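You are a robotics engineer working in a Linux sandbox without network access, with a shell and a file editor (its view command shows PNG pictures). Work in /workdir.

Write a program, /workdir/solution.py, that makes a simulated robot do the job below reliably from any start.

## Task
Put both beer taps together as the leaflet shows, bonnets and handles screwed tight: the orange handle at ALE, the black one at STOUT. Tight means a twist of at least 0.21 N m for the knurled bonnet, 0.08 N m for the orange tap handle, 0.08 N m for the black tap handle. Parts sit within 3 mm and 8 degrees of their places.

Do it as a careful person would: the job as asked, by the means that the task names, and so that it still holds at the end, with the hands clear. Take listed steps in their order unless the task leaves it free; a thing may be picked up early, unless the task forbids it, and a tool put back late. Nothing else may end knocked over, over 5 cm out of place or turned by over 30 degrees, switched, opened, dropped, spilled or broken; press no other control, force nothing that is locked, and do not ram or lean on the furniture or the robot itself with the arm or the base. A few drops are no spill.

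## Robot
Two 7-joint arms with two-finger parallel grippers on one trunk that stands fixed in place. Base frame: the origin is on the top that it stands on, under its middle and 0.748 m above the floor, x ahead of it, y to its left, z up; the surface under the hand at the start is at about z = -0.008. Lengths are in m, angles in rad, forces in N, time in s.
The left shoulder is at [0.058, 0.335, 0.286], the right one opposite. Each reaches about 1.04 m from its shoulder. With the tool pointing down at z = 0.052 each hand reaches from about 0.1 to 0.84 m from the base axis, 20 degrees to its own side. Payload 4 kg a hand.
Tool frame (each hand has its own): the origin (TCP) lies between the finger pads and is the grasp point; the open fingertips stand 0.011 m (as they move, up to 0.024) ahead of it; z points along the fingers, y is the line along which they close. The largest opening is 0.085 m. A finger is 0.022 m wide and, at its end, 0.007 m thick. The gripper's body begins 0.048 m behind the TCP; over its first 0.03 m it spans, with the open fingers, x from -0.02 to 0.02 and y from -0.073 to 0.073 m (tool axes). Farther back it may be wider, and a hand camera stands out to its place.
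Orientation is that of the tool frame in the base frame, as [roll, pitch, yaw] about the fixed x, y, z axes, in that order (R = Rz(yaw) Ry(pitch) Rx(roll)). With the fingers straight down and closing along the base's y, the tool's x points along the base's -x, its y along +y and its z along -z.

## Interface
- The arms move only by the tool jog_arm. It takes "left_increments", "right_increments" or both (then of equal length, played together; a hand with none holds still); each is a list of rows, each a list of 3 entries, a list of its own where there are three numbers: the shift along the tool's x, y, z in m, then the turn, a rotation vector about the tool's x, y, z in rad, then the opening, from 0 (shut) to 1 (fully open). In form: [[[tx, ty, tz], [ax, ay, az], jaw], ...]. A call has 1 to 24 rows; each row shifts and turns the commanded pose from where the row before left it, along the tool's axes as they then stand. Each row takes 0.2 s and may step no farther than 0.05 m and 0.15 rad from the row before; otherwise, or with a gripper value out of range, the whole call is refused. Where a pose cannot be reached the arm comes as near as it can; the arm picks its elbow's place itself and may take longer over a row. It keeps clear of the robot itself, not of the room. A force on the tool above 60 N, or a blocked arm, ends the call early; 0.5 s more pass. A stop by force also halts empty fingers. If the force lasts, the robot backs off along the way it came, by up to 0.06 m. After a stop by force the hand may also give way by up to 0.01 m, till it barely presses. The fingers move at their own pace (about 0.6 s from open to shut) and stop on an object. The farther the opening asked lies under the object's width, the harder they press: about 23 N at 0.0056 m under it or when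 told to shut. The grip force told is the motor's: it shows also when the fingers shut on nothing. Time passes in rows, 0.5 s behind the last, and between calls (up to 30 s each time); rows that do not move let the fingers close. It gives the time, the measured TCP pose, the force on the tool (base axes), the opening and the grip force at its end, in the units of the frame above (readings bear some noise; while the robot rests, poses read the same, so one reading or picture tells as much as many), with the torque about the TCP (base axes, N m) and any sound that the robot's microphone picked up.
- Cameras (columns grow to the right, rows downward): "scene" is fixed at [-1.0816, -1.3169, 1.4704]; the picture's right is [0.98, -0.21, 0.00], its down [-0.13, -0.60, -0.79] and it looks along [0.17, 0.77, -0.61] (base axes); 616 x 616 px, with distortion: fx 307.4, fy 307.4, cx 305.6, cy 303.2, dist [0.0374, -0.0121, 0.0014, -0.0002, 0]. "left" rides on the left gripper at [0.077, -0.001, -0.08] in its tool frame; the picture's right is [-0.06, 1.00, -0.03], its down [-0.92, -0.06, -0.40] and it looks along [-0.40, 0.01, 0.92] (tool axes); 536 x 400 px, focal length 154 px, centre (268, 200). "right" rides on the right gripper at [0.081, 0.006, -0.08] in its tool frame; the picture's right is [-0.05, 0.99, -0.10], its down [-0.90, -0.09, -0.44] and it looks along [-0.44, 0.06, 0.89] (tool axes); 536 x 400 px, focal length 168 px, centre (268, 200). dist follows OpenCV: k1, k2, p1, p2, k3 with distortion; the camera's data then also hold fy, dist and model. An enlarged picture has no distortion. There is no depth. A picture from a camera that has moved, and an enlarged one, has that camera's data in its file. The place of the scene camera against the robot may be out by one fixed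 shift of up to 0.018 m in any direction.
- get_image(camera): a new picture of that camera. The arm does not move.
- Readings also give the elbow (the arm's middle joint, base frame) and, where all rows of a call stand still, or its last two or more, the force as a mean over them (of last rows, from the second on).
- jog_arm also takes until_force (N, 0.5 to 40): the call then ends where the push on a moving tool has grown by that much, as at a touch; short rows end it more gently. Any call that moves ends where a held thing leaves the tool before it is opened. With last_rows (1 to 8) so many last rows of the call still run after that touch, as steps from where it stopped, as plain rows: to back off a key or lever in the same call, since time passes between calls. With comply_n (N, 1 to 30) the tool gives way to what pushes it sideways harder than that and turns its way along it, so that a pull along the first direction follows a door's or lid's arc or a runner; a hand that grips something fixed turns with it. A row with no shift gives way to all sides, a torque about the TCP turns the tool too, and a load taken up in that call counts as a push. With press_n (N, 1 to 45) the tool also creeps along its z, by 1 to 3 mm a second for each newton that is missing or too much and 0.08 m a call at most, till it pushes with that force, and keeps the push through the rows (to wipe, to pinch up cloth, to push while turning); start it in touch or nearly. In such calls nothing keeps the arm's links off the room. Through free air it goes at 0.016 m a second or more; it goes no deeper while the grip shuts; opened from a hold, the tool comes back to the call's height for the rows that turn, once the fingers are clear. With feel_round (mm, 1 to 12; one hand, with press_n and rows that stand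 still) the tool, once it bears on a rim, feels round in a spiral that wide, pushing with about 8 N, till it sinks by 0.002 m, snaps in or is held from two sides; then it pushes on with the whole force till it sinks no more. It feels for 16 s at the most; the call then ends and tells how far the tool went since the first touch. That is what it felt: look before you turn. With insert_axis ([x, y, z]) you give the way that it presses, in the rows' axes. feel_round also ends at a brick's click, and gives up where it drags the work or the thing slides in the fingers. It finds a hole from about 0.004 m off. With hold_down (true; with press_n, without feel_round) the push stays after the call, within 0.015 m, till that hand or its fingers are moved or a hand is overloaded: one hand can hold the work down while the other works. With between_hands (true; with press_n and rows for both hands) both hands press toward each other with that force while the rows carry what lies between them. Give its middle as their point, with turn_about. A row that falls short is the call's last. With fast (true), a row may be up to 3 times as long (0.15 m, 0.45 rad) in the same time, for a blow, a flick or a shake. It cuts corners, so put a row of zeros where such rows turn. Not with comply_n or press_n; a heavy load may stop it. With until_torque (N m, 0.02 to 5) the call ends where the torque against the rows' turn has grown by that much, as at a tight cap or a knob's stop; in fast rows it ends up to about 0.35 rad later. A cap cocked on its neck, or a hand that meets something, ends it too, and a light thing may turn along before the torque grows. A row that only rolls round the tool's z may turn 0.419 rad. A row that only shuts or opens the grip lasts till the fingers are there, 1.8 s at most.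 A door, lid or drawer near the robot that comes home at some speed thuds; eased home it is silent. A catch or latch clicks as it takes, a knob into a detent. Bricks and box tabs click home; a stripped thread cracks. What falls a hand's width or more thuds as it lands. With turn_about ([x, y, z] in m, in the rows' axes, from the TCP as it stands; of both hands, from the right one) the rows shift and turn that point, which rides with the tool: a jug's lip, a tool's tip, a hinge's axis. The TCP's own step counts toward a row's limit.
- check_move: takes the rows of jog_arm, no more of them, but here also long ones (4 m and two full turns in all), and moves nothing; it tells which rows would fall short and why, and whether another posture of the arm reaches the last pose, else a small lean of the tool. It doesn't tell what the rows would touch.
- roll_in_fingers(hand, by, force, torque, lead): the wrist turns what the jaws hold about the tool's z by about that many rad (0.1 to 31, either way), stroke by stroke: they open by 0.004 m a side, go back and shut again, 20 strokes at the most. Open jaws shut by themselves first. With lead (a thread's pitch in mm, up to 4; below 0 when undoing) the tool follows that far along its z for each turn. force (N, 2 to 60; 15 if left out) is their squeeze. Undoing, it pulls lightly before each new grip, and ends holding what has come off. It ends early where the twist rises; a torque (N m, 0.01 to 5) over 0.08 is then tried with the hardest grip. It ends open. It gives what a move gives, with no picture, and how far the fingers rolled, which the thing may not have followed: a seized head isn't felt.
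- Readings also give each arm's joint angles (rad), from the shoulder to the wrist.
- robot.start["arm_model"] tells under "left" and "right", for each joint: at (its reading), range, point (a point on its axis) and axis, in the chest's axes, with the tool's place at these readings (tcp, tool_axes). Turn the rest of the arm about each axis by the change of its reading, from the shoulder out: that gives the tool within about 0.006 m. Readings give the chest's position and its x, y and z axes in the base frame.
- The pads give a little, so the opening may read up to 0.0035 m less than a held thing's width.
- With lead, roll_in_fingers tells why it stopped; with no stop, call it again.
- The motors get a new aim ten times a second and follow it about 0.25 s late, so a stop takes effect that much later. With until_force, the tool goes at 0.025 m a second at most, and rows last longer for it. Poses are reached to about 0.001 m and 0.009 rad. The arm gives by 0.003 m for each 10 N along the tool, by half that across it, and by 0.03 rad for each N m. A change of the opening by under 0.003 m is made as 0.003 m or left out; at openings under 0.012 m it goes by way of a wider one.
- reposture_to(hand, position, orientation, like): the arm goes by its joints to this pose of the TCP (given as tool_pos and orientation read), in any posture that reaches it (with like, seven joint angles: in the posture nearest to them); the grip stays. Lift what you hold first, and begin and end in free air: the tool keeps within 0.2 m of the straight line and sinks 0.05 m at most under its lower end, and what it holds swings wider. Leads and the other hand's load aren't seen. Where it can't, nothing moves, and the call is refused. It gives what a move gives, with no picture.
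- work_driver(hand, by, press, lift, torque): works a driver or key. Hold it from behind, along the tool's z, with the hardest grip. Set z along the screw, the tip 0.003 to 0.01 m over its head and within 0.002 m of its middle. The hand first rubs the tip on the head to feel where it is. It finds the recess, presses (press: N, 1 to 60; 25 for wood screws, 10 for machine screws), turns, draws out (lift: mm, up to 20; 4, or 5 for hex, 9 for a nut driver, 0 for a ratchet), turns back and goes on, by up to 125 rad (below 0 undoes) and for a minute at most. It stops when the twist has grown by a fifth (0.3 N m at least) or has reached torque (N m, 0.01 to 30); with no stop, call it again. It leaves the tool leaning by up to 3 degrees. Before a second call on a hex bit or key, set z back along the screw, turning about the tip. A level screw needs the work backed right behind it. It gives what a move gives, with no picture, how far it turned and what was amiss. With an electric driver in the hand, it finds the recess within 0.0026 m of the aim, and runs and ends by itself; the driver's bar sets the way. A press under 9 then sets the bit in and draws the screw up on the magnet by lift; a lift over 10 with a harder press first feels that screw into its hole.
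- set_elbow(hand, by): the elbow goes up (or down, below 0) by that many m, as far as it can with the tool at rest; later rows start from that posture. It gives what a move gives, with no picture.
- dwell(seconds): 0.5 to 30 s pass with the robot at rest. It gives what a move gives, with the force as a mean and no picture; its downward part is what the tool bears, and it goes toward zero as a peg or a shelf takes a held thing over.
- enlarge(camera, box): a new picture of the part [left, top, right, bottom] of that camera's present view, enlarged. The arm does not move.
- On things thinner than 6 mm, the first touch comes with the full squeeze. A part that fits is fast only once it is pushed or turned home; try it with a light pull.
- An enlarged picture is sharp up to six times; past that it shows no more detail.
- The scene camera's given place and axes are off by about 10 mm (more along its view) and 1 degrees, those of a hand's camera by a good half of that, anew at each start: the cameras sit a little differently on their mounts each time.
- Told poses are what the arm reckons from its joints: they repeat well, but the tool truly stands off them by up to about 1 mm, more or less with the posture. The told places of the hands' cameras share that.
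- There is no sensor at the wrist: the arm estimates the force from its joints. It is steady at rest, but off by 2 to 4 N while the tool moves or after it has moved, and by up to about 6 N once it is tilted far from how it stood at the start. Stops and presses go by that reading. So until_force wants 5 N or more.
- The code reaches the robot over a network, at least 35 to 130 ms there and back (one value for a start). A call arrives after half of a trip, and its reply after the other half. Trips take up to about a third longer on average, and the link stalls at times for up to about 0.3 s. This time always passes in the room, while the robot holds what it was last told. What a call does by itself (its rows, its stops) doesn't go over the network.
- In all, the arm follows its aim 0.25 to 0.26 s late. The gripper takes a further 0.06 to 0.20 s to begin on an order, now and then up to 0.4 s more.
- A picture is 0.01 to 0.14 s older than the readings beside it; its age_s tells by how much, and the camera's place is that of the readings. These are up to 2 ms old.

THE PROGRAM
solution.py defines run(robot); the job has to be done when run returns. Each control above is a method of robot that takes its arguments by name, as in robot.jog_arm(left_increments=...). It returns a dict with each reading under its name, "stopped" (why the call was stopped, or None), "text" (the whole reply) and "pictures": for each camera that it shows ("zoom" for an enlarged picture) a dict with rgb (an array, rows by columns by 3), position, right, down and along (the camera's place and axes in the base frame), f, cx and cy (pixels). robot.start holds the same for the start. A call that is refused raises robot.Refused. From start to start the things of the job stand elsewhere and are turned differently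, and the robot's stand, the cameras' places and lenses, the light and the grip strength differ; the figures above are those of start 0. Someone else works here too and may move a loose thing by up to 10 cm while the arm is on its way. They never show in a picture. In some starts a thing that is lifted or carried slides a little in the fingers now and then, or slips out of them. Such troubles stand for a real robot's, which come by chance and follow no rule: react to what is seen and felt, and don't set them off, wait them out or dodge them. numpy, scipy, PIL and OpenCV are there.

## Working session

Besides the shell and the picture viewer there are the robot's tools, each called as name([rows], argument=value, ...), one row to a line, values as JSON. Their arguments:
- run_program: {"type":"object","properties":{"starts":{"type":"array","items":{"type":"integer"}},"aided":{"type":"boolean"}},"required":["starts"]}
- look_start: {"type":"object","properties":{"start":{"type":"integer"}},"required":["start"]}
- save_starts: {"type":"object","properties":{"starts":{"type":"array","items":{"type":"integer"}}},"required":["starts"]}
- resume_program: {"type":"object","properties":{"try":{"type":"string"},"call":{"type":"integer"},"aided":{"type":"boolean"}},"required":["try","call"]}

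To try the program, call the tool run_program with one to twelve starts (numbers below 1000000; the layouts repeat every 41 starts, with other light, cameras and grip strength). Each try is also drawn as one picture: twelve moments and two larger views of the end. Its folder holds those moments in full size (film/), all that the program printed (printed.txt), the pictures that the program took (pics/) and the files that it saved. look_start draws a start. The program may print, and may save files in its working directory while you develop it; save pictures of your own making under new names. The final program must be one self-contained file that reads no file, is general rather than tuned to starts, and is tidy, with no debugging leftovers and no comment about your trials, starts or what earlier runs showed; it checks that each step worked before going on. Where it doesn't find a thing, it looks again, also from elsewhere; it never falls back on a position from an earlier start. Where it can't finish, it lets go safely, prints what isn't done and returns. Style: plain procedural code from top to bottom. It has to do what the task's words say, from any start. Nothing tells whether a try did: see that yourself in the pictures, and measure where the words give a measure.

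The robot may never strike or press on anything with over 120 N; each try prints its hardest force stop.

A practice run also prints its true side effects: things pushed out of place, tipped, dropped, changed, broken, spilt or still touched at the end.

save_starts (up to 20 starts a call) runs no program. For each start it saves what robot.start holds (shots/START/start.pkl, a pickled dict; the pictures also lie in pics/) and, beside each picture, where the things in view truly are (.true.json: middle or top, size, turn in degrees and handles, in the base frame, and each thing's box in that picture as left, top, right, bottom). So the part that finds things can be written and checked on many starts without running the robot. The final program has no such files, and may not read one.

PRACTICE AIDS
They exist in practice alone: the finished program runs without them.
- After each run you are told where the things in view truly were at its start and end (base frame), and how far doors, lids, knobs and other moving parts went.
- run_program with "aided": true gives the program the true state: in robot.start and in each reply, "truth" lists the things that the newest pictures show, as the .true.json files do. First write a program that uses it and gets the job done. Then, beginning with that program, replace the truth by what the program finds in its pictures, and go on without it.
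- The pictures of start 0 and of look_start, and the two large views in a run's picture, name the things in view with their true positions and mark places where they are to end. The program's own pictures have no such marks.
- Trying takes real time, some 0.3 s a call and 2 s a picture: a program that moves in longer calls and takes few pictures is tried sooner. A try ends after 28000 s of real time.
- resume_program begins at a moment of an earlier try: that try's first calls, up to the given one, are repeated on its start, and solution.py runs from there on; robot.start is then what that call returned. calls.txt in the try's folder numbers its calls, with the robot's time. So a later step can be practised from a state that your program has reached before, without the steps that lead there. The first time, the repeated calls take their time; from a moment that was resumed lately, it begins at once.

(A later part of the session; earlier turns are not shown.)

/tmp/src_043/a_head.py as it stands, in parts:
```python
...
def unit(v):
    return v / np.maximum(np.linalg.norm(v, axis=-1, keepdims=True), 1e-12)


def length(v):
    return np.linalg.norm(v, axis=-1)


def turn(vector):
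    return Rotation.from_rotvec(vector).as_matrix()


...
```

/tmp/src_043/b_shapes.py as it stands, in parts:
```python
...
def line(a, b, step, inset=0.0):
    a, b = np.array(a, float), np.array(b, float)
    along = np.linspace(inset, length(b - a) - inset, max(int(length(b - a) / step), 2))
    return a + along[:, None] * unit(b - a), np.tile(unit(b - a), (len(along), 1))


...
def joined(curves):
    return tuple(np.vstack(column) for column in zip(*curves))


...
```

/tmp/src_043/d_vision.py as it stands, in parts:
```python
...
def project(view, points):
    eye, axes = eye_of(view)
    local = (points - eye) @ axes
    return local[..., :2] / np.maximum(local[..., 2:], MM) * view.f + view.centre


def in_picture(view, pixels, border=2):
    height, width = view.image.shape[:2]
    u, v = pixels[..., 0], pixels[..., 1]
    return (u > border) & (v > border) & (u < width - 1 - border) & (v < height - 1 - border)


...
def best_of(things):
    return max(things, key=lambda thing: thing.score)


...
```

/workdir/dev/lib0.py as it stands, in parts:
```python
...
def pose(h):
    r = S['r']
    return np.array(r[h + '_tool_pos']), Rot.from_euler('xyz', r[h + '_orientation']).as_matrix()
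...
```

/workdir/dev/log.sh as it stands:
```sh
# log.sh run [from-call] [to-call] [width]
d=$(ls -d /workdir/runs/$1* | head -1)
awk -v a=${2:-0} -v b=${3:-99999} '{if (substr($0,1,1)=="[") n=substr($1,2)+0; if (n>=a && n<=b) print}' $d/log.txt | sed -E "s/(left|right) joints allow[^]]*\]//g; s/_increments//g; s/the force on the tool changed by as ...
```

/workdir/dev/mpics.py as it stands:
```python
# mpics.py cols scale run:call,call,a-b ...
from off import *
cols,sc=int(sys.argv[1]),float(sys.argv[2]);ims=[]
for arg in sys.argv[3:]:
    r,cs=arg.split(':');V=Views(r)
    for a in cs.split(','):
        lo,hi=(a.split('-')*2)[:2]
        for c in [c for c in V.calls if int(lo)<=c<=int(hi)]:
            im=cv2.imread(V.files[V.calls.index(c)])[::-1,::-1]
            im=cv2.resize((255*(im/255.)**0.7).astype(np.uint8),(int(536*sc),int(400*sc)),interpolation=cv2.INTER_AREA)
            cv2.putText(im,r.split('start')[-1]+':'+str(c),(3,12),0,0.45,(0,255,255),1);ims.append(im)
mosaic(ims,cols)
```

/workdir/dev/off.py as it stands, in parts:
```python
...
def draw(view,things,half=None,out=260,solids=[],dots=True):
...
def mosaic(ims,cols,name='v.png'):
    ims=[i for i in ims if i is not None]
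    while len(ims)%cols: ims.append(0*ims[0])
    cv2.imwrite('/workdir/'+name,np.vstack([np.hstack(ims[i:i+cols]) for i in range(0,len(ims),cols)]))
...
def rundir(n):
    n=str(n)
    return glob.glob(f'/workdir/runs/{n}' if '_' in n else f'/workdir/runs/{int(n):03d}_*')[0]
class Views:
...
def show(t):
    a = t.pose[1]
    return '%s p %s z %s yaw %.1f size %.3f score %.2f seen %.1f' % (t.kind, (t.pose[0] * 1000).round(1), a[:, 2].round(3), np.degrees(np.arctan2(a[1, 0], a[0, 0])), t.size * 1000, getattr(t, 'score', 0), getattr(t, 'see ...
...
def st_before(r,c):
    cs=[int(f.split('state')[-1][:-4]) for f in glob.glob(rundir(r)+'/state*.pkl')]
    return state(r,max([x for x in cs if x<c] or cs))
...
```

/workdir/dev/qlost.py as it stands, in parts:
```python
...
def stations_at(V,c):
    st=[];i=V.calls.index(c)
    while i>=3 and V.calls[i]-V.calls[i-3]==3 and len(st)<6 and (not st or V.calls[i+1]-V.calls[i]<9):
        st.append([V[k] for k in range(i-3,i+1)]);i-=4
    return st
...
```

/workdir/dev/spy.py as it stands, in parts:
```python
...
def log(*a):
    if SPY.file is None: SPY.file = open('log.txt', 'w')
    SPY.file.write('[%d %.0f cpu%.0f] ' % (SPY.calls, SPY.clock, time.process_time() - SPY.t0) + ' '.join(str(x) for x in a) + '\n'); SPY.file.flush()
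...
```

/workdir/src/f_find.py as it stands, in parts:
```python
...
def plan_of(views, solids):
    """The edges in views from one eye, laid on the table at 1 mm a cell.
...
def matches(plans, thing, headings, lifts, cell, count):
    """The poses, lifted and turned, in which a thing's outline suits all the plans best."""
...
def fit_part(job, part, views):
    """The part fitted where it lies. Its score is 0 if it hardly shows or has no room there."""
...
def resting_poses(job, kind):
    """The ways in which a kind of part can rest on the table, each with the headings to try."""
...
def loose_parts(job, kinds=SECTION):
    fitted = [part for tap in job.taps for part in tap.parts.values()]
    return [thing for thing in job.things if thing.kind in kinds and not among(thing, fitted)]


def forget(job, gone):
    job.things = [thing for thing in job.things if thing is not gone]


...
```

resume_program(try="043_start59", call=743)

```text
start 59: the program ran to its end; ended at 1914 s after 370 calls; force stops 0; side effects: none; picture: runs/045_start59/film.png
truly, at the start (base frame, m): tap lever middle [0.343, 0.298, 0.032], turned 92.0 degrees; bearing washer middle [0.285, 0.305, 0.024], turned -79.0 degrees; brass collar middle [0.445, 0.207, 0.001], turned 110.0 degrees; tap lever middle [0.277, -0.237, 0.032], turned -84.0 degrees; bearing washer middle [0.219, -0.228, 0.024], turned 87.0 degrees; brass collar middle [0.205, -0.066, 0.001], turned 118.0 degrees; knurled bonnet middle [0.225, 0.336, 0.004], turned -50.0 degrees; orange tap handle middle [0.46, -0.085, 0.008], turned -138.0 degrees; knurled bonnet middle [0.336, -0.088, 0.009], turned 147.0 degrees; black tap handle middle [0.427, 0.224, 0.008], turned 170.0 degrees; drying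 board middle [0.316, 0.254, 0.011], turned -88.0 degrees; tap leaflet middle [0.618, 0.162, 0.134], turned -88.0 degrees; drying board middle [0.248, -0.28, 0.011], turned -90.0 degrees
truly, at the end (base frame, m): tap lever middle [0.322, 0.072, 0.087], turned 95.0 degrees; bearing washer middle [0.327, -0.039, 0.085], turned -113.0 degrees; brass collar middle [0.445, 0.207, 0.001], turned 110.0 degrees; tap lever middle [0.327, -0.04, 0.087], turned 91.0 degrees; brass collar middle [0.205, -0.066, 0.001], turned 118.0 degrees; knurled bonnet middle [0.322, 0.072, 0.083], turned -37.0 degrees; orange tap handle middle [0.46, -0.085, 0.008], turned -138.0 degrees; knurled bonnet middle [0.565, -0.284, 0.011], turned -40.0 degrees; black tap handle middle [0.427, 0.224, 0.008], turned 170.0 degrees; drying board middle [0.316, 0.254, 0.011], turned -88.0 degrees; tap leaflet middle [0.618, 0.162, 0.134], turned -88.0 degrees
RuntimeError: too many attempts
```

resume_program(try="043_start65", call=934)

```text
start 65: the program ran to its end; ended at 1958 s after 90 calls; force stops 0; side effects: none; picture: runs/046_start65/film.png
truly, at the start (base frame, m): tap lever middle [0.385, -0.175, 0.032], turned 92.0 degrees; bearing washer middle [0.329, -0.168, 0.024], turned -71.0 degrees; brass collar middle [0.356, 0.068, 0.003], turned -16.0 degrees; tap lever middle [0.258, 0.224, 0.032], turned 88.0 degrees; bearing washer middle [0.203, 0.235, 0.024], turned -101.0 degrees; brass collar middle [0.173, -0.126, 0.003], turned -166.0 degrees; knurled bonnet middle [0.379, -0.279, 0.023], turned -52.0 degrees; orange tap handle middle [0.44, -0.237, 0.009], turned 8.0 degrees; knurled bonnet middle [0.184, -0.225, 0.006], turned -64.0 degrees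; black tap handle middle [0.304, 0.13, 0.009], turned 146.0 degrees; tap leaflet middle [0.501, 0.11, 0.121], turned -93.0 degrees; drying board middle [0.358, -0.218, 0.012], turned -88.0 degrees; drying board middle [0.229, 0.183, 0.012], turned -92.0 degrees
truly, at the end (base frame, m): tap lever middle [0.269, 0.036, 0.085], turned 90.0 degrees; bearing washer middle [0.276, -0.071, 0.083], turned -39.0 degrees; brass collar middle [0.276, -0.071, 0.094], turned 30.0 degrees; tap lever middle [0.276, -0.071, 0.085], turned 94.0 degrees; bearing washer middle [0.269, 0.035, 0.083], turned -125.0 degrees; brass collar middle [0.269, 0.035, 0.094], turned -147.0 degrees; knurled bonnet middle [0.276, -0.071, 0.081], turned 7.0 degrees; orange tap handle middle [0.269, 0.036, 0.148], turned -76.0 degrees; knurled bonnet middle [0.269, 0.036, 0.081], turned 40.0 degrees; black tap handle middle [0.304, 0.13, 0.009], turned 145.0 degrees; tap leaflet middle [0.501, 0.11, 0.121], turned -93.0 degrees; drying board middle [0.229, 0.183, 0.012], turned -92.0 degrees
ALE is put together.
Not done at STOUT: handle.
```

```bash
cd /workdir && sh dev/log.sh 045_start59 0 9000 200 | grep -E '> |^ bonnet|CHECK' | grep -v 'bonnet p \[32[12]' | head -60; sh dev/log.sh 045_start59 0 9000 75 | grep -E '\. \{(left|right): [0-9]+\}' | head -60 | cut -c1-70 | paste - - 
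```

```text
[743 0] CHECKPOINT 743 INSTALL STOUT bonnet
[743 0] > plan_pick -> None 
[767 1296] > find_parts [3] -> None 
 bonnet p [260.1 83.7 18.3] z [0.999 0.043 0.002] score 0.36 seen 5.5
[767 1296] > inspect left <bonnet p [261.7 87.4 30.1] z [0.997 0.047 0.06 ] score 0.35 seen 3.9> -> False 
[767 1296] > plan_pick -> None 
[767 1296] > plan_pick -> None 
[773 1332] > inspect left <bonnet p [258.5 85.7 18.9] z [0.968 0.042 0.248] score 0.36 seen 5.5> -> True 
[773 1332] > plan_pick -> right <bonnet p [258.5 85.7 18.9] z [0.968 0.042 0.248] score 0.36 seen 5.5> <grip p [263. 95. 37.] z [-0.52 -0.38 -0.77] gap 35 cost 5.31> 
[773 1332] > plan_pick -> right <bonnet p [258.5 85.7 18.9] z [0.968 0.042 0.248] score 0.36 seen 5.5> <grip p [263. 95. 37.] z [-0.52 -0.38 -0.77] gap 35 cost 5.31> 
[801 1377] > find_parts [3] -> None 
[801 1377] > inspect right <bonnet p [258.5 85.7 18.9] z [0.968 0.042 0.248] score 0.36 seen 5.5> -> False 
[841 1435] > find_parts [6] -> None 
 bonnet p [265.3 103.4 10.6] z [-0.036 0.954 -0.296] score 0.49 seen 0.9
[841 1435] > plan_pick -> None 
[866 1485] > find_parts [3] -> None 
 bonnet p [362.1 181.9 23.4] z [-0.038 0.999 0.015] score 0.39 seen 1.9
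[866 1485] > inspect left <bonnet p [265.3 103.4 10.6] z [-0.036 0.954 -0.296] score 0.49 seen 0.9> -> False 
[866 1485] > plan_pick -> left <bonnet p [362.1 181.9 23.4] z [-0.038 0.999 0.015] score 0.39 seen 1.9> <grip p [367. 192. 43.] z [-0.16 -0.7 -0.69] gap 42 cost 5.49> 
[890 1533] > find_parts [3] -> None 
 bonnet p [256.3 35.2 26. ] z [ 0.038 -0.898 0.439] score 0.48 seen 1.0
[890 1533] > inspect left <bonnet p [362.1 181.9 23.4] z [-0.038 0.999 0.015] score 0.39 seen 1.9> -> False 
[890 1533] > plan_pick -> left <bonnet p [256.3 35.2 26. ] z [ 0.038 -0.898 0.439] score 0.48 seen 1.0> <grip p [257. 24. 42.] z [-0.02 0.56 -0.83] gap 42 cost 2.69> 
[890 1533] > plan_pick -> left <bonnet p [256.3 35.2 26. ] z [ 0.038 -0.898 0.439] score 0.48 seen 1.0> <grip p [257. 24. 42.] z [-0.02 0.56 -0.83] gap 42 cost 2.69> 
[915 1573] > find_parts [3] -> None 
[915 1573] > inspect left <bonnet p [256.3 35.2 26. ] z [ 0.038 -0.898 0.439] score 0.48 seen 1.0> -> False 
[956 1622] > find_parts [6] -> None 
 bonnet p [357.2 105.6 19.8] z [-0.979 -0.031 -0.199] score 0.50 seen 1.1
[956 1622] > plan_pick -> None 
[984 1677] > find_parts [3] -> None 
 bonnet p [366.9 -72.3 24.2] z [0.996 0.047 0.071] score 0.49 seen 1.0
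[984 1677] > inspect left <bonnet p [357.2 105.6 19.8] z [-0.979 -0.031 -0.199] score 0.50 seen 1.1> -> False 
[984 1677] > plan_pick -> None 
[984 1677] > plan_pick -> None 
[1013 1735] > find_parts [3] -> None 
 bonnet p [ 555.6 -273.1 20.9] z [ 0.72 0.689 -0.084] score 0.35 seen 1.2
[1013 1735] > inspect right <bonnet p [366.9 -72.3 24.2] z [0.996 0.047 0.071] score 0.49 seen 1.0> -> False 
[1013 1735] > plan_pick -> None 
[1013 1735] > plan_pick -> None 
[1037 1780] > find_parts [3] -> None 
[1037 1780] > inspect right <bonnet p [ 555.6 -273.1 20.9] z [ 0.72 0.689 -0.084] score 0.35 seen 1.2> -> False 
[1037 1780] > plan_pick -> None 
[1079 1837] > find_parts [6] -> None 
 bonnet p [258. 53.7 25.7] z [-0.979 -0.047 -0.197] score 0.38 seen 4.1
[1079 1837] > plan_pick -> None 
[1085 1872] > inspect left <bonnet p [258.9 51.7 16.4] z [-0.999 -0.044 0.021] score 0.38 seen 4.1> -> True 
[1085 1872] > plan_pick -> right <bonnet p [258.9 51.7 16.4] z [-0.999 -0.044 0.021] score 0.38 seen 4.1> <grip p [250. 56. 35.] z [ 0.7 -0.15 -0.7 ] gap 42 cost 4.74> 
[1085 1872] > plan_pick -> right <bonnet p [258.9 51.7 16.4] z [-0.999 -0.044 0.021] score 0.38 seen 4.1> <grip p [250. 56. 35.] z [ 0.7 -0.15 -0.7 ] gap 42 cost 4.74> 
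[1113 1914] > find_parts [3] -> None 
[1113 1914] > inspect right <bonnet p [258.9 51.7 16.4] z [-0.999 -0.044 0.021] score 0.38 seen 4.1> -> False 
 if attempt > globals().get(MAX_ATTEMPT, 9): raise RuntimeError(too many attempts)
[1113 1914] CHECKPOINT 1113 end
[745 1283] . {left: 7} p [0.2595, 0.1049, 0.1551] F [-0.1, -1.7, 0.3] 	[748 1286] . {left: 10} p [0.1505, 0.0462, 0.1551] F [0.4, -1.4, 1.1] 
[751 1289] . {left: 7} p [0.1259, 0.0021, 0.2413] F [-0.8, 0.4, 0.9] M	[757 1293] . {left: 11} p [0.1887, 0.1966, 0.2414] F [-0.9, -2.0, 1.0]
[763 1296] . {left: 12} p [0.3552, -0.0314, 0.2086] F [-1.5, 0.0, 1.0]	[769 1329] . {left: 8} p [0.2696, 0.0601, 0.1435] F [-1.9, -1.3, 0.8] 
[772 1332] . {left: 10} p [0.1493, 0.0421, 0.1431] F [0.6, -1.4, 1.2] 	[775 1356] . {left: 13} p [0.3306, 0.2202, 0.3908] F [-1.9, -1.0, 0.4]
[779 1364] . {right: 12} p [0.2967, -0.0219, 0.1492] F [-1.2, -0.6, 1.	[782 1366] . {right: 8} p [0.169, 0.0111, 0.1492] F [-0.5, -1.6, 0.9] 
[785 1370] . {right: 7} p [0.1188, 0.0114, 0.2466] F [0.4, -1.1, 0.7] 	[791 1373] . {right: 10} p [0.3198, -0.0327, 0.2462] F [-1.3, 0.2, 2.3
[797 1377] . {right: 12} p [0.204, 0.2256, 0.2142] F [-0.7, -0.3, 1.4]	[803 1411] . {right: 17} p [0.4985, -0.1718, 0.3476] F [-1.2, -0.3, 0.
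[809 1414] . {right: 9} p [0.5497, -0.3463, 0.3474] F [-1.2, 0.2, 0.2]	[815 1417] . {right: 10} p [0.3643, -0.4581, 0.3469] F [0.0, 0.3, 1.2]
[821 1422] . {right: 16} p [0.3302, -0.2199, 0.3903] F [0.4, -2.1, 1.0	[825 1429] . {left: 8} p [0.4725, 0.2507, 0.3425] F [-2.3, -1.2, 0.0] 
[831 1432] . {left: 9} p [0.4962, 0.4262, 0.3426] F [-1.3, -2.4, 0.6] 	[837 1435] . {left: 10} p [0.293, 0.5115, 0.3414] F [-1.2, -1.5, 1.2] 
[843 1469] . {left: 16} p [0.2795, 0.1958, 0.135] F [-1.9, 0.5, 0.5] M	[846 1471] . {left: 8} p [0.1892, 0.101, 0.1352] F [-0.8, -0.3, -0.1] 
[849 1475] . {left: 7} p [0.1635, 0.0576, 0.241] F [-1.7, -0.7, 0.4] M	[855 1478] . {left: 10} p [0.3089, 0.1999, 0.2412] F [-3.0, -1.7, 0.9]
[861 1484] . {left: 24} p [0.1729, 0.223, 0.2079] F [0.0, -2.0, 1.7] M	[862 1485] . {left: 1} p [0.173, 0.223, 0.2079] F [-0.1, -2.0, 1.7] M 
[868 1518] . {left: 9} p [0.3421, 0.2285, 0.1478] F [-2.3, -1.1, 1.0] 	[871 1520] . {left: 8} p [0.4946, 0.1872, 0.1486] F [-3.2, -1.2, 1.6] 
[874 1525] . {left: 8} p [0.5019, 0.0899, 0.242] F [-1.2, -1.0, 0.8] M	[880 1528] . {left: 10} p [0.3031, 0.2049, 0.2412] F [-0.6, -1.7, 1.1]
[886 1533] . {left: 19} p [0.4992, 0.2598, 0.2386] F [-1.6, -1.9, 2.7]	[893 1561] . {left: 11} p [0.3546, 0.1107, 0.1502] F [0.1, -1.6, 1.2] 
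[896 1563] . {left: 8} p [0.2162, 0.0999, 0.1498] F [-1.9, -1.3, 0.7] 	[899 1566] . {left: 7} p [0.1834, 0.1668, 0.2402] F [-2.2, -1.9, 0.6] 
[905 1570] . {left: 10} p [0.4057, 0.1106, 0.2404] F [-1.3, -2.3, 0.3]	[911 1573] . {left: 11} p [0.3167, -0.11, 0.2091] F [-1.5, -1.3, 0.2] 
[917 1595] . {left: 13} p [0.524, 0.1498, 0.342] F [-0.9, -1.8, 2.3] M	[923 1600] . {left: 17} p [0.2139, 0.485, 0.341] F [-0.4, -1.5, 0.4] M
[930 1604] . {left: 10} p [0.4337, 0.4953, 0.3417] F [-2.5, -0.5, 1.5]	[936 1608] . {left: 12} p [0.3303, 0.2201, 0.3895] F [-2.0, -0.4, 1.2]
[940 1615] . {right: 11} p [0.2543, -0.0034, 0.3484] F [-0.1, -0.5, 1.	[946 1619] . {right: 14} p [0.45, -0.2984, 0.3469] F [-2.0, 0.3, 1.8] 
[952 1622] . {right: 10} p [0.2311, -0.3092, 0.3471] F [0.0, -0.9, 1.2	[958 1655] . {right: 8} p [0.3303, -0.22, 0.3907] F [-1.5, -1.2, 1.3] 
[962 1662] . {left: 11} p [0.2867, 0.2173, 0.1445] F [-0.5, -2.1, 1.7]	[965 1666] . {left: 13} p [0.2659, 0.1816, 0.1444] F [-1.0, -0.9, 0.8]
[968 1670] . {left: 7} p [0.2151, 0.1821, 0.2413] F [-0.8, -1.0, 1.0] 	[974 1673] . {left: 10} p [0.4371, 0.2399, 0.2409] F [-1.6, -0.2, 0.5]
[980 1677] . {left: 16} p [0.4189, -0.0401, 0.209] F [-0.1, -0.9, 0.5]	[987 1714] . {left: 22} p [0.3299, 0.2207, 0.3896] F [-1.1, -1.7, 0.0]
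[991 1722] . {right: 11} p [0.2637, -0.098, 0.1524] F [-1.3, -1.7, 0.6	[994 1724] . {right: 10} p [0.299, -0.1843, 0.1528] F [-1.9, 0.2, 1.0]
[997 1728] . {right: 7} p [0.2986, -0.2347, 0.2446] F [-1.0, 0.2, 1.0]	[1003 1732] . {right: 11} p [0.2689, -0.0246, 0.2447] F [-0.7, -2.8, 1
[1009 1735] . {right: 11} p [0.5266, -0.0514, 0.2128] F [-0.9, -0.5, 1	[1015 1768] . {right: 10} p [0.5233, -0.2591, 0.1495] F [-0.9, -0.5, 1
[1018 1770] . {right: 8} p [0.5422, -0.3968, 0.1493] F [-0.4, -0.6, 2.	[1021 1773] . {right: 7} p [0.5676, -0.4403, 0.2453] F [-1.4, -0.2, 2.
[1027 1777] . {right: 10} p [0.4083, -0.274, 0.2446] F [-0.9, -1.1, 0.	[1033 1780] . {right: 9} p [0.5893, -0.2261, 0.2445] F [-3.0, -0.9, 0.
```

```bash
cd /workdir/dev && python3 mpics.py 4 0.6 045_start59:1016,1019,1022-1025,1028-1031,804-807 && cat off.py | head -60
```

```text
import glob,pickle,time,sys,os,json
for f in sorted(glob.glob('/workdir/src/*.py')): exec(compile(open(f).read(),f,'exec'))
np.set_printoptions(precision=4,suppress=True,linewidth=170)
def load(run):
    d=pickle.load(open(f'{run}/data.pkl','rb'))
    files=[f for f in sorted(glob.glob(f'{run}/pics/*.png')) if '/000_' not in f]
    assert len(files)==len(d['pics'])
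    lens={};views=[]
    for f,c in zip(files,d['pics']):
        c['rgb']=cv2.imread(f)[...,::-1].copy();h=c['hand']
        if h not in lens:
            t=compose(invert((c['p'],c['R'])),(c['position'],np.column_stack([c[k] for k in('right','down','along')])))
            lens[h]=Record(told=t,pose=t)
        v=make_view(c,lens[h],[]);v.tag=c['tag'];v.hand=h;views.append(v)
    return d,lens,views
def draw(view,things,half=None,out=260,solids=[],dots=True):
    P=[]
    for t in things:
        e=edges_near(view,t,0.001,solids)
        if e: P.append(np.c_[e.pixels,pull(e,0.25*MM)[1]])
    if not P: return None
    P=np.vstack(P);c=(P[:,:2].min(0)+P[:,:2].max(0))/2
    half=half or np.ptp(P[:,:2],axis=0).max()*0.65+6
    k=out/2/half
    im=cv2.warpAffine(view.rgb[...,::-1],np.array([[k,0,out/2-k*c[0]],[0,k,out/2-k*c[1]]]),(out,out),flags=cv2.INTER_CUBIC)
    im=(255*(im/255.)**0.7).astype(np.uint8)
    if dots:
      for u,v,w in P:
        x,y=int(round(out/2+k*(u-c[0]))),int(round(out/2+k*(v-c[1])))
        if 0<=x<out-1 and 0<=y<out-1: im[y:y+2,x:x+2]=(255,255,0) if w>0.25 else (255,0,255)
    return im
def mosaic(ims,cols,name='v.png'):
    ims=[i for i in ims if i is not None]
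    while len(ims)%cols: ims.append(0*ims[0])
    cv2.imwrite('/workdir/'+name,np.vstack([np.hstack(ims[i:i+cols]) for i in range(0,len(ims),cols)]))
def calib_all(d,lens,views):
    L,a=d['label'];out={}
    for h in HANDS:
        V=[v for v in views if v.hand==h and v.tag=='calib']
        t=Record(kind='label',pose=(L,turn(Z*a)),size=MM)
        for it in range(2):
            S=[]
            for v in V:
                u=fit(t,[v],0.012 if it==0 else 0.003,[.01,.01,.01,0,0,.1,0])
                u=fit(u,[v],0.002,[.01,.01,.01,0.02,0.02,.1,0]);S.append((v,u))
            t=calibrate(lens[h],S)
        out[h]=t
    return out
def plane(v,o,ex,ey,x0,x1,y0,y1,res,grid=5):
    "picture of the plane o+x*ex+y*ey (mm), y up"
    xs=np.arange(x0,x1,res);ys=np.arange(y1,y0,-res)
    P=o+(xs[None,:,None]*ex+ys[:,None,None]*ey)*MM
    im=cv2.remap(v.rgb[...,::-1],project(v,P).astype(np.float32),None,cv2.INTER_CUBIC)
    im=(255*(im/255.)**0.6).astype(np.uint8)
    if grid:
      for x in range(int(np.ceil(x0/grid))*grid,int(x1),grid):
        for y in range(int(np.ceil(y0/grid))*grid,int(y1),grid):
            p=(int(round((x-x0)/res)),int(round((y1-y)/res)))
            cv2.circle(im,p,1,(255,255,0),-1)
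            if x-grid<x0 and y%(2*grid)==0: cv2.putText(im,str(y),p,0,.35,(255,255,0))
```

View /workdir/v.png

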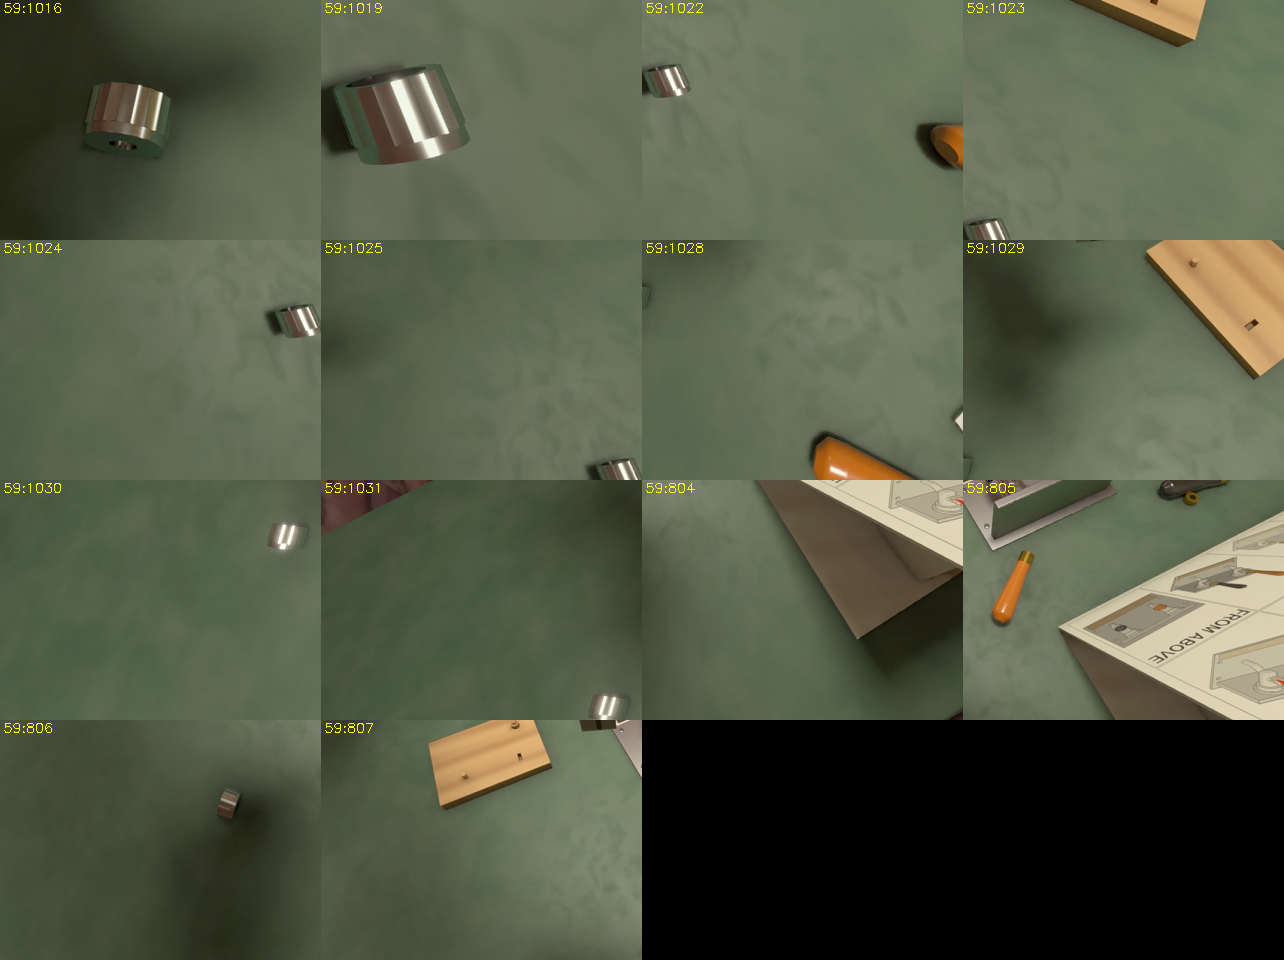

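```bash
cd /workdir/dev && sed -n 60,140p off.py; cat > /tmp/q9.py <<'EOF'
import sys; sys.path.insert(0,'/workdir/dev')
from qlost import *
r='045_start59';V=Views(r);job=st_before(r,1000);T=np.array([.565,-.284,.011])
job.wanted='bonnet'
for p in loose_parts(job,['bonnet']): forget(job,p)
print('table',job.table)
views=[V[1016],V[1019]]
best=best_of([fit_part(job,Record(kind='bonnet',size=job.size,pose=(T,turn(h*Z)@turn(np.pi/2*X))),views) for h in np.radians([-40,140,50,-130])])
print(show(best))
ims=[draw(v,[best]) for v in views]
L=[(int(m[1]),int(m[2])) for l in open(rundir(r)+'/log.txt') for m in [re.match(r'\[(\d+) .*> find_parts +\[(\d+)\]',l)] if m]
for c,n in L:
  if c in (841,956,1013,1037):
    st=stations_at(V,c)[:n];views=sum(st,[]);plans=[plan_of(v,job.fixed) for v in st]
    f=fit_part(job,best,views)
    print(c,n,show(f)); ims+=[draw(v,[f]) for v in views]
    for way in resting_poses(job,'bonnet')[2:]:
        G=matches(plans,*way,np.arange(0,0.024,0.003),2,60)
        for k,g in enumerate(G):
            if length((g.pose[0]-T)[:2])<.02:
                print('  ',k,np.round(g.pose[0]*1000),g.pose[1][:,2].round(2),'->',show(fit_part(job,g,views)))
mosaic(ims,5)
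EOF
python3 /tmp/q9.py
```

```text
            if x-grid<x0 and y%(2*grid)==0: cv2.putText(im,str(y),p,0,.35,(255,255,0))
            if y-grid<y0 and x%(2*grid)==0: cv2.putText(im,str(x),p,0,.35,(255,255,0))
    return im
def rundir(n):
    n=str(n)
    return glob.glob(f'/workdir/runs/{n}' if '_' in n else f'/workdir/runs/{int(n):03d}_*')[0]
class Views:
    def __init__(s,n):
        s.d=rundir(n);s.V=pickle.load(open(s.d+'/views.pkl','rb'))
        s.files=sorted([f for f in glob.glob(s.d+'/pics/*.png') if '/000_' not in f],key=lambda f:int(os.path.basename(f).split('_')[0]))[-len(s.V):]
        s.calls=[v['call'] for v in s.V]
    def __len__(s): return len(s.V)
    def __getitem__(s,i):
        d=s.V[i];rgb=cv2.imread(s.files[i])[...,::-1].copy();eye=compose(d['tool'],d['lens'].told)
        v=make_view(dict(rgb=rgb,f=d['f'],cx=d['centre'][0]+.5,cy=d['centre'][1]+.5,position=eye[0],right=eye[1][:,0],down=eye[1][:,1],along=eye[1][:,2]),d['lens'],d['blockers'])
        v.call=d['call'];v.truth=d.get('truth');return v
    def at(s,c): return s[s.calls.index(c)]
def state(n,c=None):
    fs=glob.glob(rundir(n)+'/state*.pkl')
    f=max(fs,key=lambda f:int(f.split('state')[-1][:-4])) if c is None else rundir(n)+f'/state{c}.pkl'
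    return pickle.load(open(f,'rb'))
def show(t):
    a = t.pose[1]
    return '%s p %s z %s yaw %.1f size %.3f score %.2f seen %.1f' % (t.kind, (t.pose[0] * 1000).round(1), a[:, 2].round(3), np.degrees(np.arctan2(a[1, 0], a[0, 0])), t.size * 1000, getattr(t, 'score', 0), getattr(t, 'seen', 0))
def truth(s):
    T={}
    for f in glob.glob(f'/workdir/shots/{s}/pics/*.true.json'):
        j=json.load(open(f));j=j if isinstance(j,list) else j.get('things',j)
        for t in j: T[(t['name'],tuple(t['centre']))]=t
    return list(T.values())
RUNS=[os.path.basename(d) for d in sorted(glob.glob('/workdir/runs/02[23]_*'),key=lambda d:int(d.split('start')[-1]))]
def dataset(run):
    V=Views(run);job=state(run)
    T={}
    for v in V.V:
        for t in v['truth'] or []: T[t['name'],tuple(t['centre'])]=t
    return V,job,list(T.values())
def recal(V,job):
    out=[]
    for k,arm in enumerate(job.arms.values()):
        lens=[d['lens'] for d in V.V if np.allclose(d['lens'].told[0],arm.lens.told[0])][0]
        mine=[d['call'] for d in V.V if d['lens'] is lens and job.stations[0][-1]<d['call']<job.stations[1+3*k][0]]
        views=[V.at(c) for c in mine];lens.pose=lens.told;seen=job.labels[0]
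        for reach in (0.014, 0.014, 0.004):
            rough = [fit(seen, [view], reach, [0.01, 0.01, 0.01, 0, 0, 0.1, 0]) for view in views]
            S = [(view, fit(guess, [view], 0.002, [0.01, 0.01, 0.01, 0.02, 0.02, 0.1, 0])) for view, guess in zip(views, rough)]
            S = [(view, found) for view, found in S if found.score > 0.72]
            seen = calibrate(lens, S)
        seen.n=len(S);out.append(seen)
    return out
def crop(v,p,r,out=160,text=''):
    c=project(v,np.array(p));h=r*v.f/length(eye_of(v)[0]-p);k=out/2/h
    if not in_picture(v,c): return None
    im=cv2.warpAffine(v.rgb[...,::-1],np.array([[k,0,out/2-k*c[0]],[0,k,out/2-k*c[1]]]),(out,out),flags=cv2.INTER_CUBIC)
    im=(255*(im/255.)**0.7).astype(np.uint8);im[out//2-1:out//2+1,out//2-1:out//2+1]=(255,0,255)
    cv2.putText(im,text or str(v.call),(3,12),0,.45,(0,255,255));return im
def first_survey(r):
    c=min(int(f.split('state')[-1][:-4]) for f in glob.glob(rundir(r)+'/state*.pkl'));job=state(r,c);V=Views(r)
    st=[];idx=[i for i,d in enumerate(V.V) if d['call']<=c]
    for i in idx:
        if st and V.calls[i]==V.calls[st[-1][-1]]+1: st[-1].append(i)
        else: st.append([i])
    job.empty_places=[]
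    return job,[[V[i] for i in s] for s in st if len(s)==4]
def st_before(r,c):
    cs=[int(f.split('state')[-1][:-4]) for f in glob.glob(rundir(r)+'/state*.pkl')]
    return state(r,max([x for x in cs if x<c] or cs))
def tri(V,marks,sc=1.0):
    "marks: (call,u,v) in the flipped mosaic tile at scale sc"
    A=np.zeros((3,3));b=np.zeros(3);R=[]
    for c,u,v in marks:
        w=V.at(c);h,wd=w.rgb.shape[:2];px=np.array([wd-1-u/sc*wd/536,h-1-v/sc*h/400]);e,ax=eye_of(w);d=unit(ax@np.r_[(px-w.centre)/w.f,1]);M=np.eye(3)-np.outer(d,d);A+=M;b+=M@e;R.append((M,e))
    p=np.linalg.solve(A,b);return (p*1000).round(1),[round(length(M@(p-e))*1000,1) for M,e in R]
table -0.003357629740009446Traceback (most recent call last):
  File "/tmp/q9.py", line 7, in <module>
    views=[V[1016],V[1019]]
           ~^^^^^^
  File "/workdir/dev/off.py", line 73, in __getitem__
    d=s.V[i];rgb=cv2.imread(s.files[i])[...,::-1].copy();eye=compose(d['tool'],d['lens'].told)
      ~~~^^^
IndexError: list index out of range
```

View /workdir/v.png

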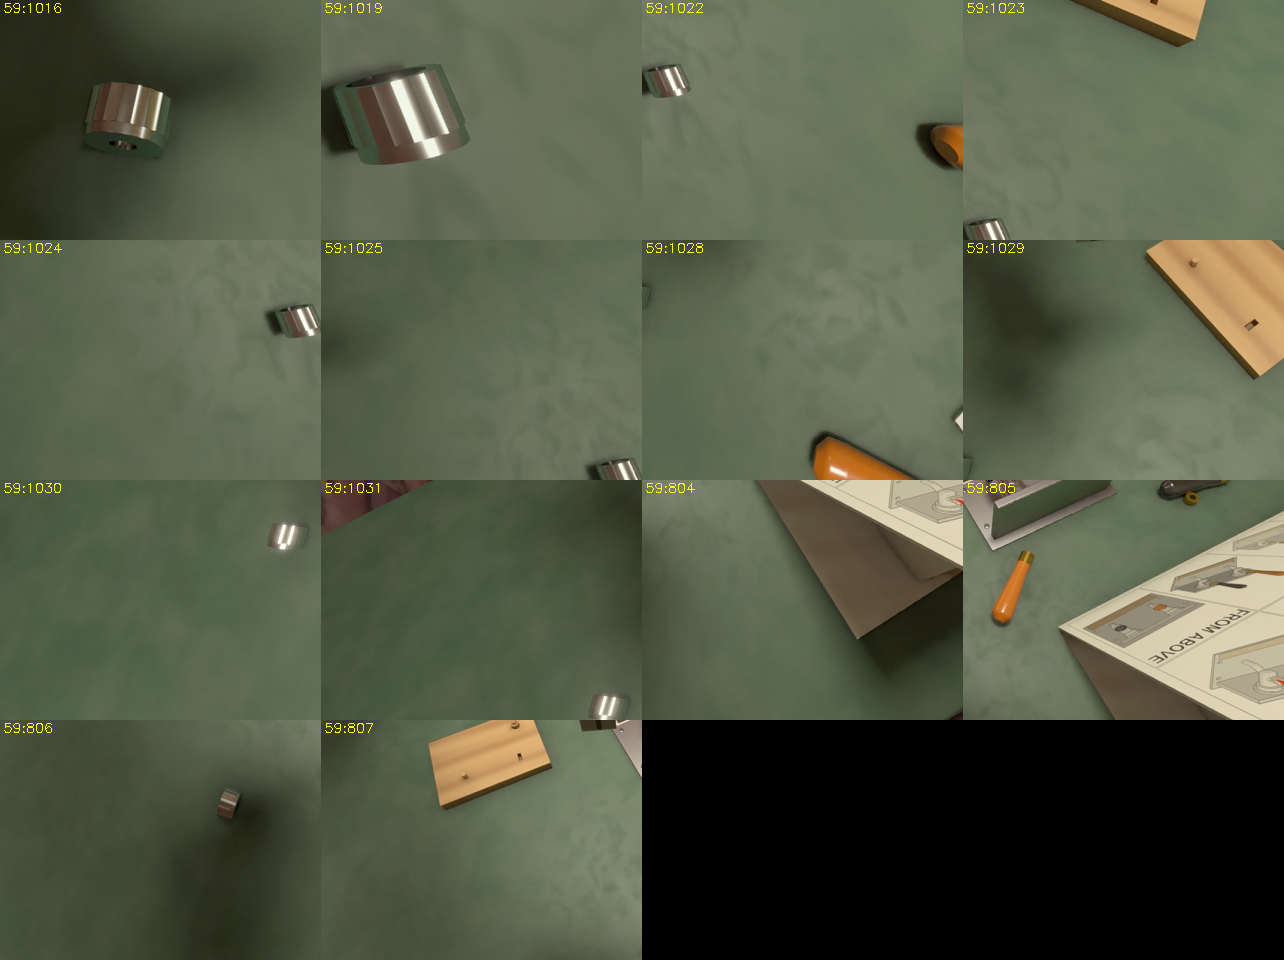

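```bash
cd /workdir/dev && sed -i 's/V\[1016\],V\[1019\]/V.at(1016),V.at(1019)/' /tmp/q9.py && python3 /tmp/q9.py
```

```text
table -0.003357629740009446
bonnet p [ 565.4 -283.5   11.3] z [0.64  0.769 0.001] yaw 140.2 size 0.960 score 0.67 seen 2.0
841 6 bonnet p [ 565.7 -283.7    9.6] z [0.639 0.769 0.001] yaw 140.3 size 0.960 score 0.55 seen 3.0
956 6 bonnet p [ 564.9 -283.9   21.7] z [0.682 0.729 0.055] yaw 136.9 size 0.960 score 0.47 seen 1.8
   17 [ 566. -286.   17.] [-0.87  0.49  0.  ] -> bonnet p [ 567.3 -285.9   10. ] z [-0.805  0.552  0.22 ] yaw -124.2 size 0.960 score 0.23 seen 1.8
   18 [ 568. -286.   11.] [-0.87  0.49  0.  ] -> bonnet p [ 571.6 -285.1   10.3] z [-0.735  0.646 -0.207] yaw -131.2 size 0.960 score 0.33 seen 1.9
1013 3 bonnet p [ 565.1 -281.9   12.2] z [ 0.642  0.767 -0.004] yaw 140.1 size 0.960 score 0.52 seen 1.5
   6 [ 556. -272.   23.] [0.68 0.74 0.  ] -> bonnet p [ 555.3 -271.7   22. ] z [ 0.653  0.757 -0.012] yaw 139.2 size 0.960 score 0.34 seen 1.2
   7 [ 558. -276.   20.] [0.68 0.74 0.  ] -> bonnet p [ 559.9 -278.2   16.7] z [ 0.717  0.693 -0.075] yaw 134.1 size 0.960 score 0.36 seen 1.4
1037 3 bonnet p [ 565.4 -283.7   11. ] z [0.645 0.764 0.014] yaw 139.9 size 0.960 score 0.58 seen 8.0
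   0 [ 565. -284.   11.] [-0.76  0.65  0.  ] -> bonnet p [ 563.8 -283.1   12.6] z [-0.734  0.674  0.077] yaw -132.6 size 0.960 score 0.29 seen 7.5
```

```bash
cd /workdir && python3 - <<'EOF'
import glob,re
import numpy as np
for f in sorted(glob.glob('runs/0[34]*/log.txt')):
    L=open(f).read().split('\n'); last=None
    for l in L:
        m=re.match(r'\[(\d+) .*> inspect +\w+ <bonnet p \[([^]]*)\] z \[([^]]*)\].*-> True',l)
        if m: last=(int(m[1]),np.array(m[2].split(),float),np.array(m[3].split(),float))
        if '> pick' in l and last:
            if abs(last[2][2])<.7: print(f.split('/')[1],last,l[-10:])
            last=None
EOF
sh dev/log.sh 043_start65 518 794 170 | grep -E '> (insp|pick|find|drag|set_a|see_on)|^ bonnet|CHECK'| grep -v 'bonnet p \[26[89]' | head -40
```

```text
043_start59 (639, array([340. , -66.2,  35.6]), array([-0.043,  0.935, -0.352]))  -> False 
043_start59 (740, array([261.7,  87.4,  30.1]), array([0.997, 0.047, 0.06 ]))  -> False 
[518 905] CHECKPOINT 518 INSTALL STOUT bonnet
[559 937] > find_parts [6] -> None 
 bonnet p [298.2 65.4 44.3] z [-0.981 -0.048 -0.186] score 0.46 seen 1.1
[588 991] > find_parts [3] -> None 
 bonnet p [224.4 52.4 12.6] z [-0.985 -0.06 -0.163] score 0.41 seen 2.8
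[588 991] > inspect left <bonnet p [298.2 65.4 44.3] z [-0.981 -0.048 -0.186] score 0.46 seen 1.1> -> False 
[612 1039] > find_parts [3] -> None 
 bonnet p [207.7 252.4 18.1] z [-0.029 -0.912 -0.409] score 0.55 seen 1.9
[612 1039] > inspect left <bonnet p [224.4 52.4 12.6] z [-0.985 -0.06 -0.163] score 0.41 seen 2.8> -> False 
[638 1094] > find_parts [3] -> None 
 bonnet p [204.7 63.6 9. ] z [-0.026 0.594 -0.804] score 0.36 seen 1.4
[638 1094] > inspect left <bonnet p [207.7 252.4 18.1] z [-0.029 -0.912 -0.409] score 0.55 seen 1.9> -> False 
[668 1152] > find_parts [3] -> None 
 bonnet p [ 2. -57.2 9.1] z [ 0.216 0.976 -0.002] score 0.55 seen 1.0
[668 1152] > inspect right <bonnet p [204.7 63.6 9. ] z [-0.026 0.594 -0.804] score 0.36 seen 1.4> -> False 
[676 1195] > inspect right <bonnet p [ 3.4 -56.9 12.1] z [0.259 0.966 0.005] score 0.55 seen 1.0> -> True 
[707 1252] > find_parts [3] -> None 
 bonnet p [ 2.1 -74.9 6.4] z [-0.004 -0.003 1. ] score 0.69 seen 3.0
[707 1252] > drag_out <bonnet p [ 3.4 -56.9 12.1] z [0.259 0.966 0.005] score 0.55 seen 1.0> 3 -> True 
[718 1284] > inspect left <bonnet p [ 1.7 -75.6 6.5] z [ 0. -0. 1.] score 0.69 seen 3.0> -> True 
[729 1300] > pick -> True 
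[747 1329] > see_on_tap left STOUT bonnet -> <bonnet p [275.8 -71.5 86. ] z [-0.006 0.006 1. ] score 0.63 seen 1.8> rise 4.7 off [-0.1 0.2]
[794 1473] > see_on_tap left STOUT bonnet -> <bonnet p [275.6 -71.3 81.4] z [0.002 0.001 1. ] score 0.60 seen 1.8> rise 0.1 off [-0.3 0.3]
[794 1473] CHECKPOINT 794 INSTALL ALE collar
```

```bash
cd /workdir/dev && cat > /tmp/q10.py <<'EOF'
import sys; sys.path.insert(0,'/workdir/dev')
import off
from qlost import *
_o=off.outline
N=[0]
def ol(kind,eye):
    r=_o(kind,eye)
    if kind=='bonnet' and length(eye)>1500 and abs(eye[2])<500 and N[0]:
        up=unit(eye*[1,1,0])
        r=joined([r]+[line(turn(a*Z)@up*14.75-6.5*Z,turn(a*Z)@up*14.75+4*Z,N[0]) for a in np.linspace(-1,1,11)])
    return r
off.outline=ol
cases=[('045_start59',(.565,-.284,.011),(.64,.77,0),0,2000),('043_start59',(.565,-.284,.011),(.64,.77,0),556,2000),('043_start65',(.0034,-.057,.012),(.26,.97,0),420,670)]
for r,T,ax,c0,c1 in cases[int(sys.argv[1])::2] if sys.argv[1]=='0' else cases[1:2]:
  V=Views(r);job=st_before(r,1000 if '59' in r else 600);T=np.array(T)
  L=[(int(m[1]),int(m[2])) for l in open(rundir(r)+'/log.txt') for m in [re.match(r'\[(\d+) .*> find_parts +\[(\d+)\]',l)] if m]
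  for c,n in L:
    if not c0<c<c1: continue
    st=stations_at(V,c)[:n];views=sum(st,[])
    k=sum(bool(in_picture(v,project(v,T))) for v in views)
    if not k: continue
    plans=[plan_of(v,job.fixed) for v in st];out=[]
    for N[0] in (0,2,1,.5):
        G=matches(plans,*resting_poses(job,'bonnet')[2],np.arange(0,0.024,0.003),2,60)
        out.append([(k,round(float(g.pose[1][:,2]@ax),1),round(g.pose[0][2]*1000)) for k,g in enumerate(G) if length((g.pose[0]-T)[:2])<.02][:2])
    print(r,c,n,k,out,flush=True)
EOF
(python3 /tmp/q10.py 0 & python3 /tmp/q10.py 1; wait)
```

```text
043_start59 575 3 1 [[], [], [], []]
043_start59 599 3 2 [[], [], [], [(58, 1.0, 20)]]
045_start59 841 6 3 [[], [(0, 1.0, 14)], [(0, 1.0, 14)], [(0, -1.0, 11)]]
043_start59 670 3 1 [[(44, 1.0, 11)], [(28, -1.0, 11)], [(31, 1.0, 11)], [(43, -1.0, 11)]]
045_start59 956 6 1 [[(17, -0.2, 17), (18, -0.2, 11)], [(0, 1.0, 14), (1, 1.0, 32)], [(0, 1.0, 32), (1, 1.0, 14)], [(2, 1.0, 29), (3, 1.0, 11)]]
045_start59 1013 3 2 [[(6, 1.0, 23), (7, 1.0, 20)], [(0, 1.0, 14), (1, 1.0, 20)], [(0, 1.0, 14), (1, 1.0, 11)], [(2, 1.0, 11), (3, 1.0, 17)]]
045_start59 1037 3 7 [[(0, 0.0, 11)], [(0, -1.0, 11)], [(0, -1.0, 11)], [(0, -1.0, 11)]]
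045_start59 1079 6 2 [[(3, 0.0, 32), (4, 0.0, 26)], [(0, 1.0, 20), (1, 1.0, 17)], [(0, 1.0, 26), (1, 1.0, 20)], [(2, 1.0, 26), (3, 1.0, 32)]]
043_start65 449 3 1 [[(20, 1.0, 20), (23, 1.0, 14)], [(11, -1.0, 17), (14, -1.0, 14)], [(8, -1.0, 14), (9, -1.0, 20)], [(7, -1.0, 14), (8, -1.0, 11)]]
043_start65 559 6 2 [[(13, 1.0, 11)], [(9, 1.0, 11)], [(4, 1.0, 14)], [(10, 1.0, 11)]]
043_start65 588 3 2 [[], [], [], []]
043_start65 612 3 2 [[(15, 1.0, 26), (16, 1.0, 14)], [(0, -1.0, 29), (1, -1.0, 17)], [(0, -1.0, 26), (1, -1.0, 32)], [(0, -1.0, 17), (1, -1.0, 23)]]
043_start65 668 3 4 [[(5, 1.0, 20), (6, 1.0, 14)], [(0, 1.0, 11), (1, 1.0, 14)], [(16, -1.0, 11)], [(14, 1.0, 14), (15, 1.0, 11)]]
```

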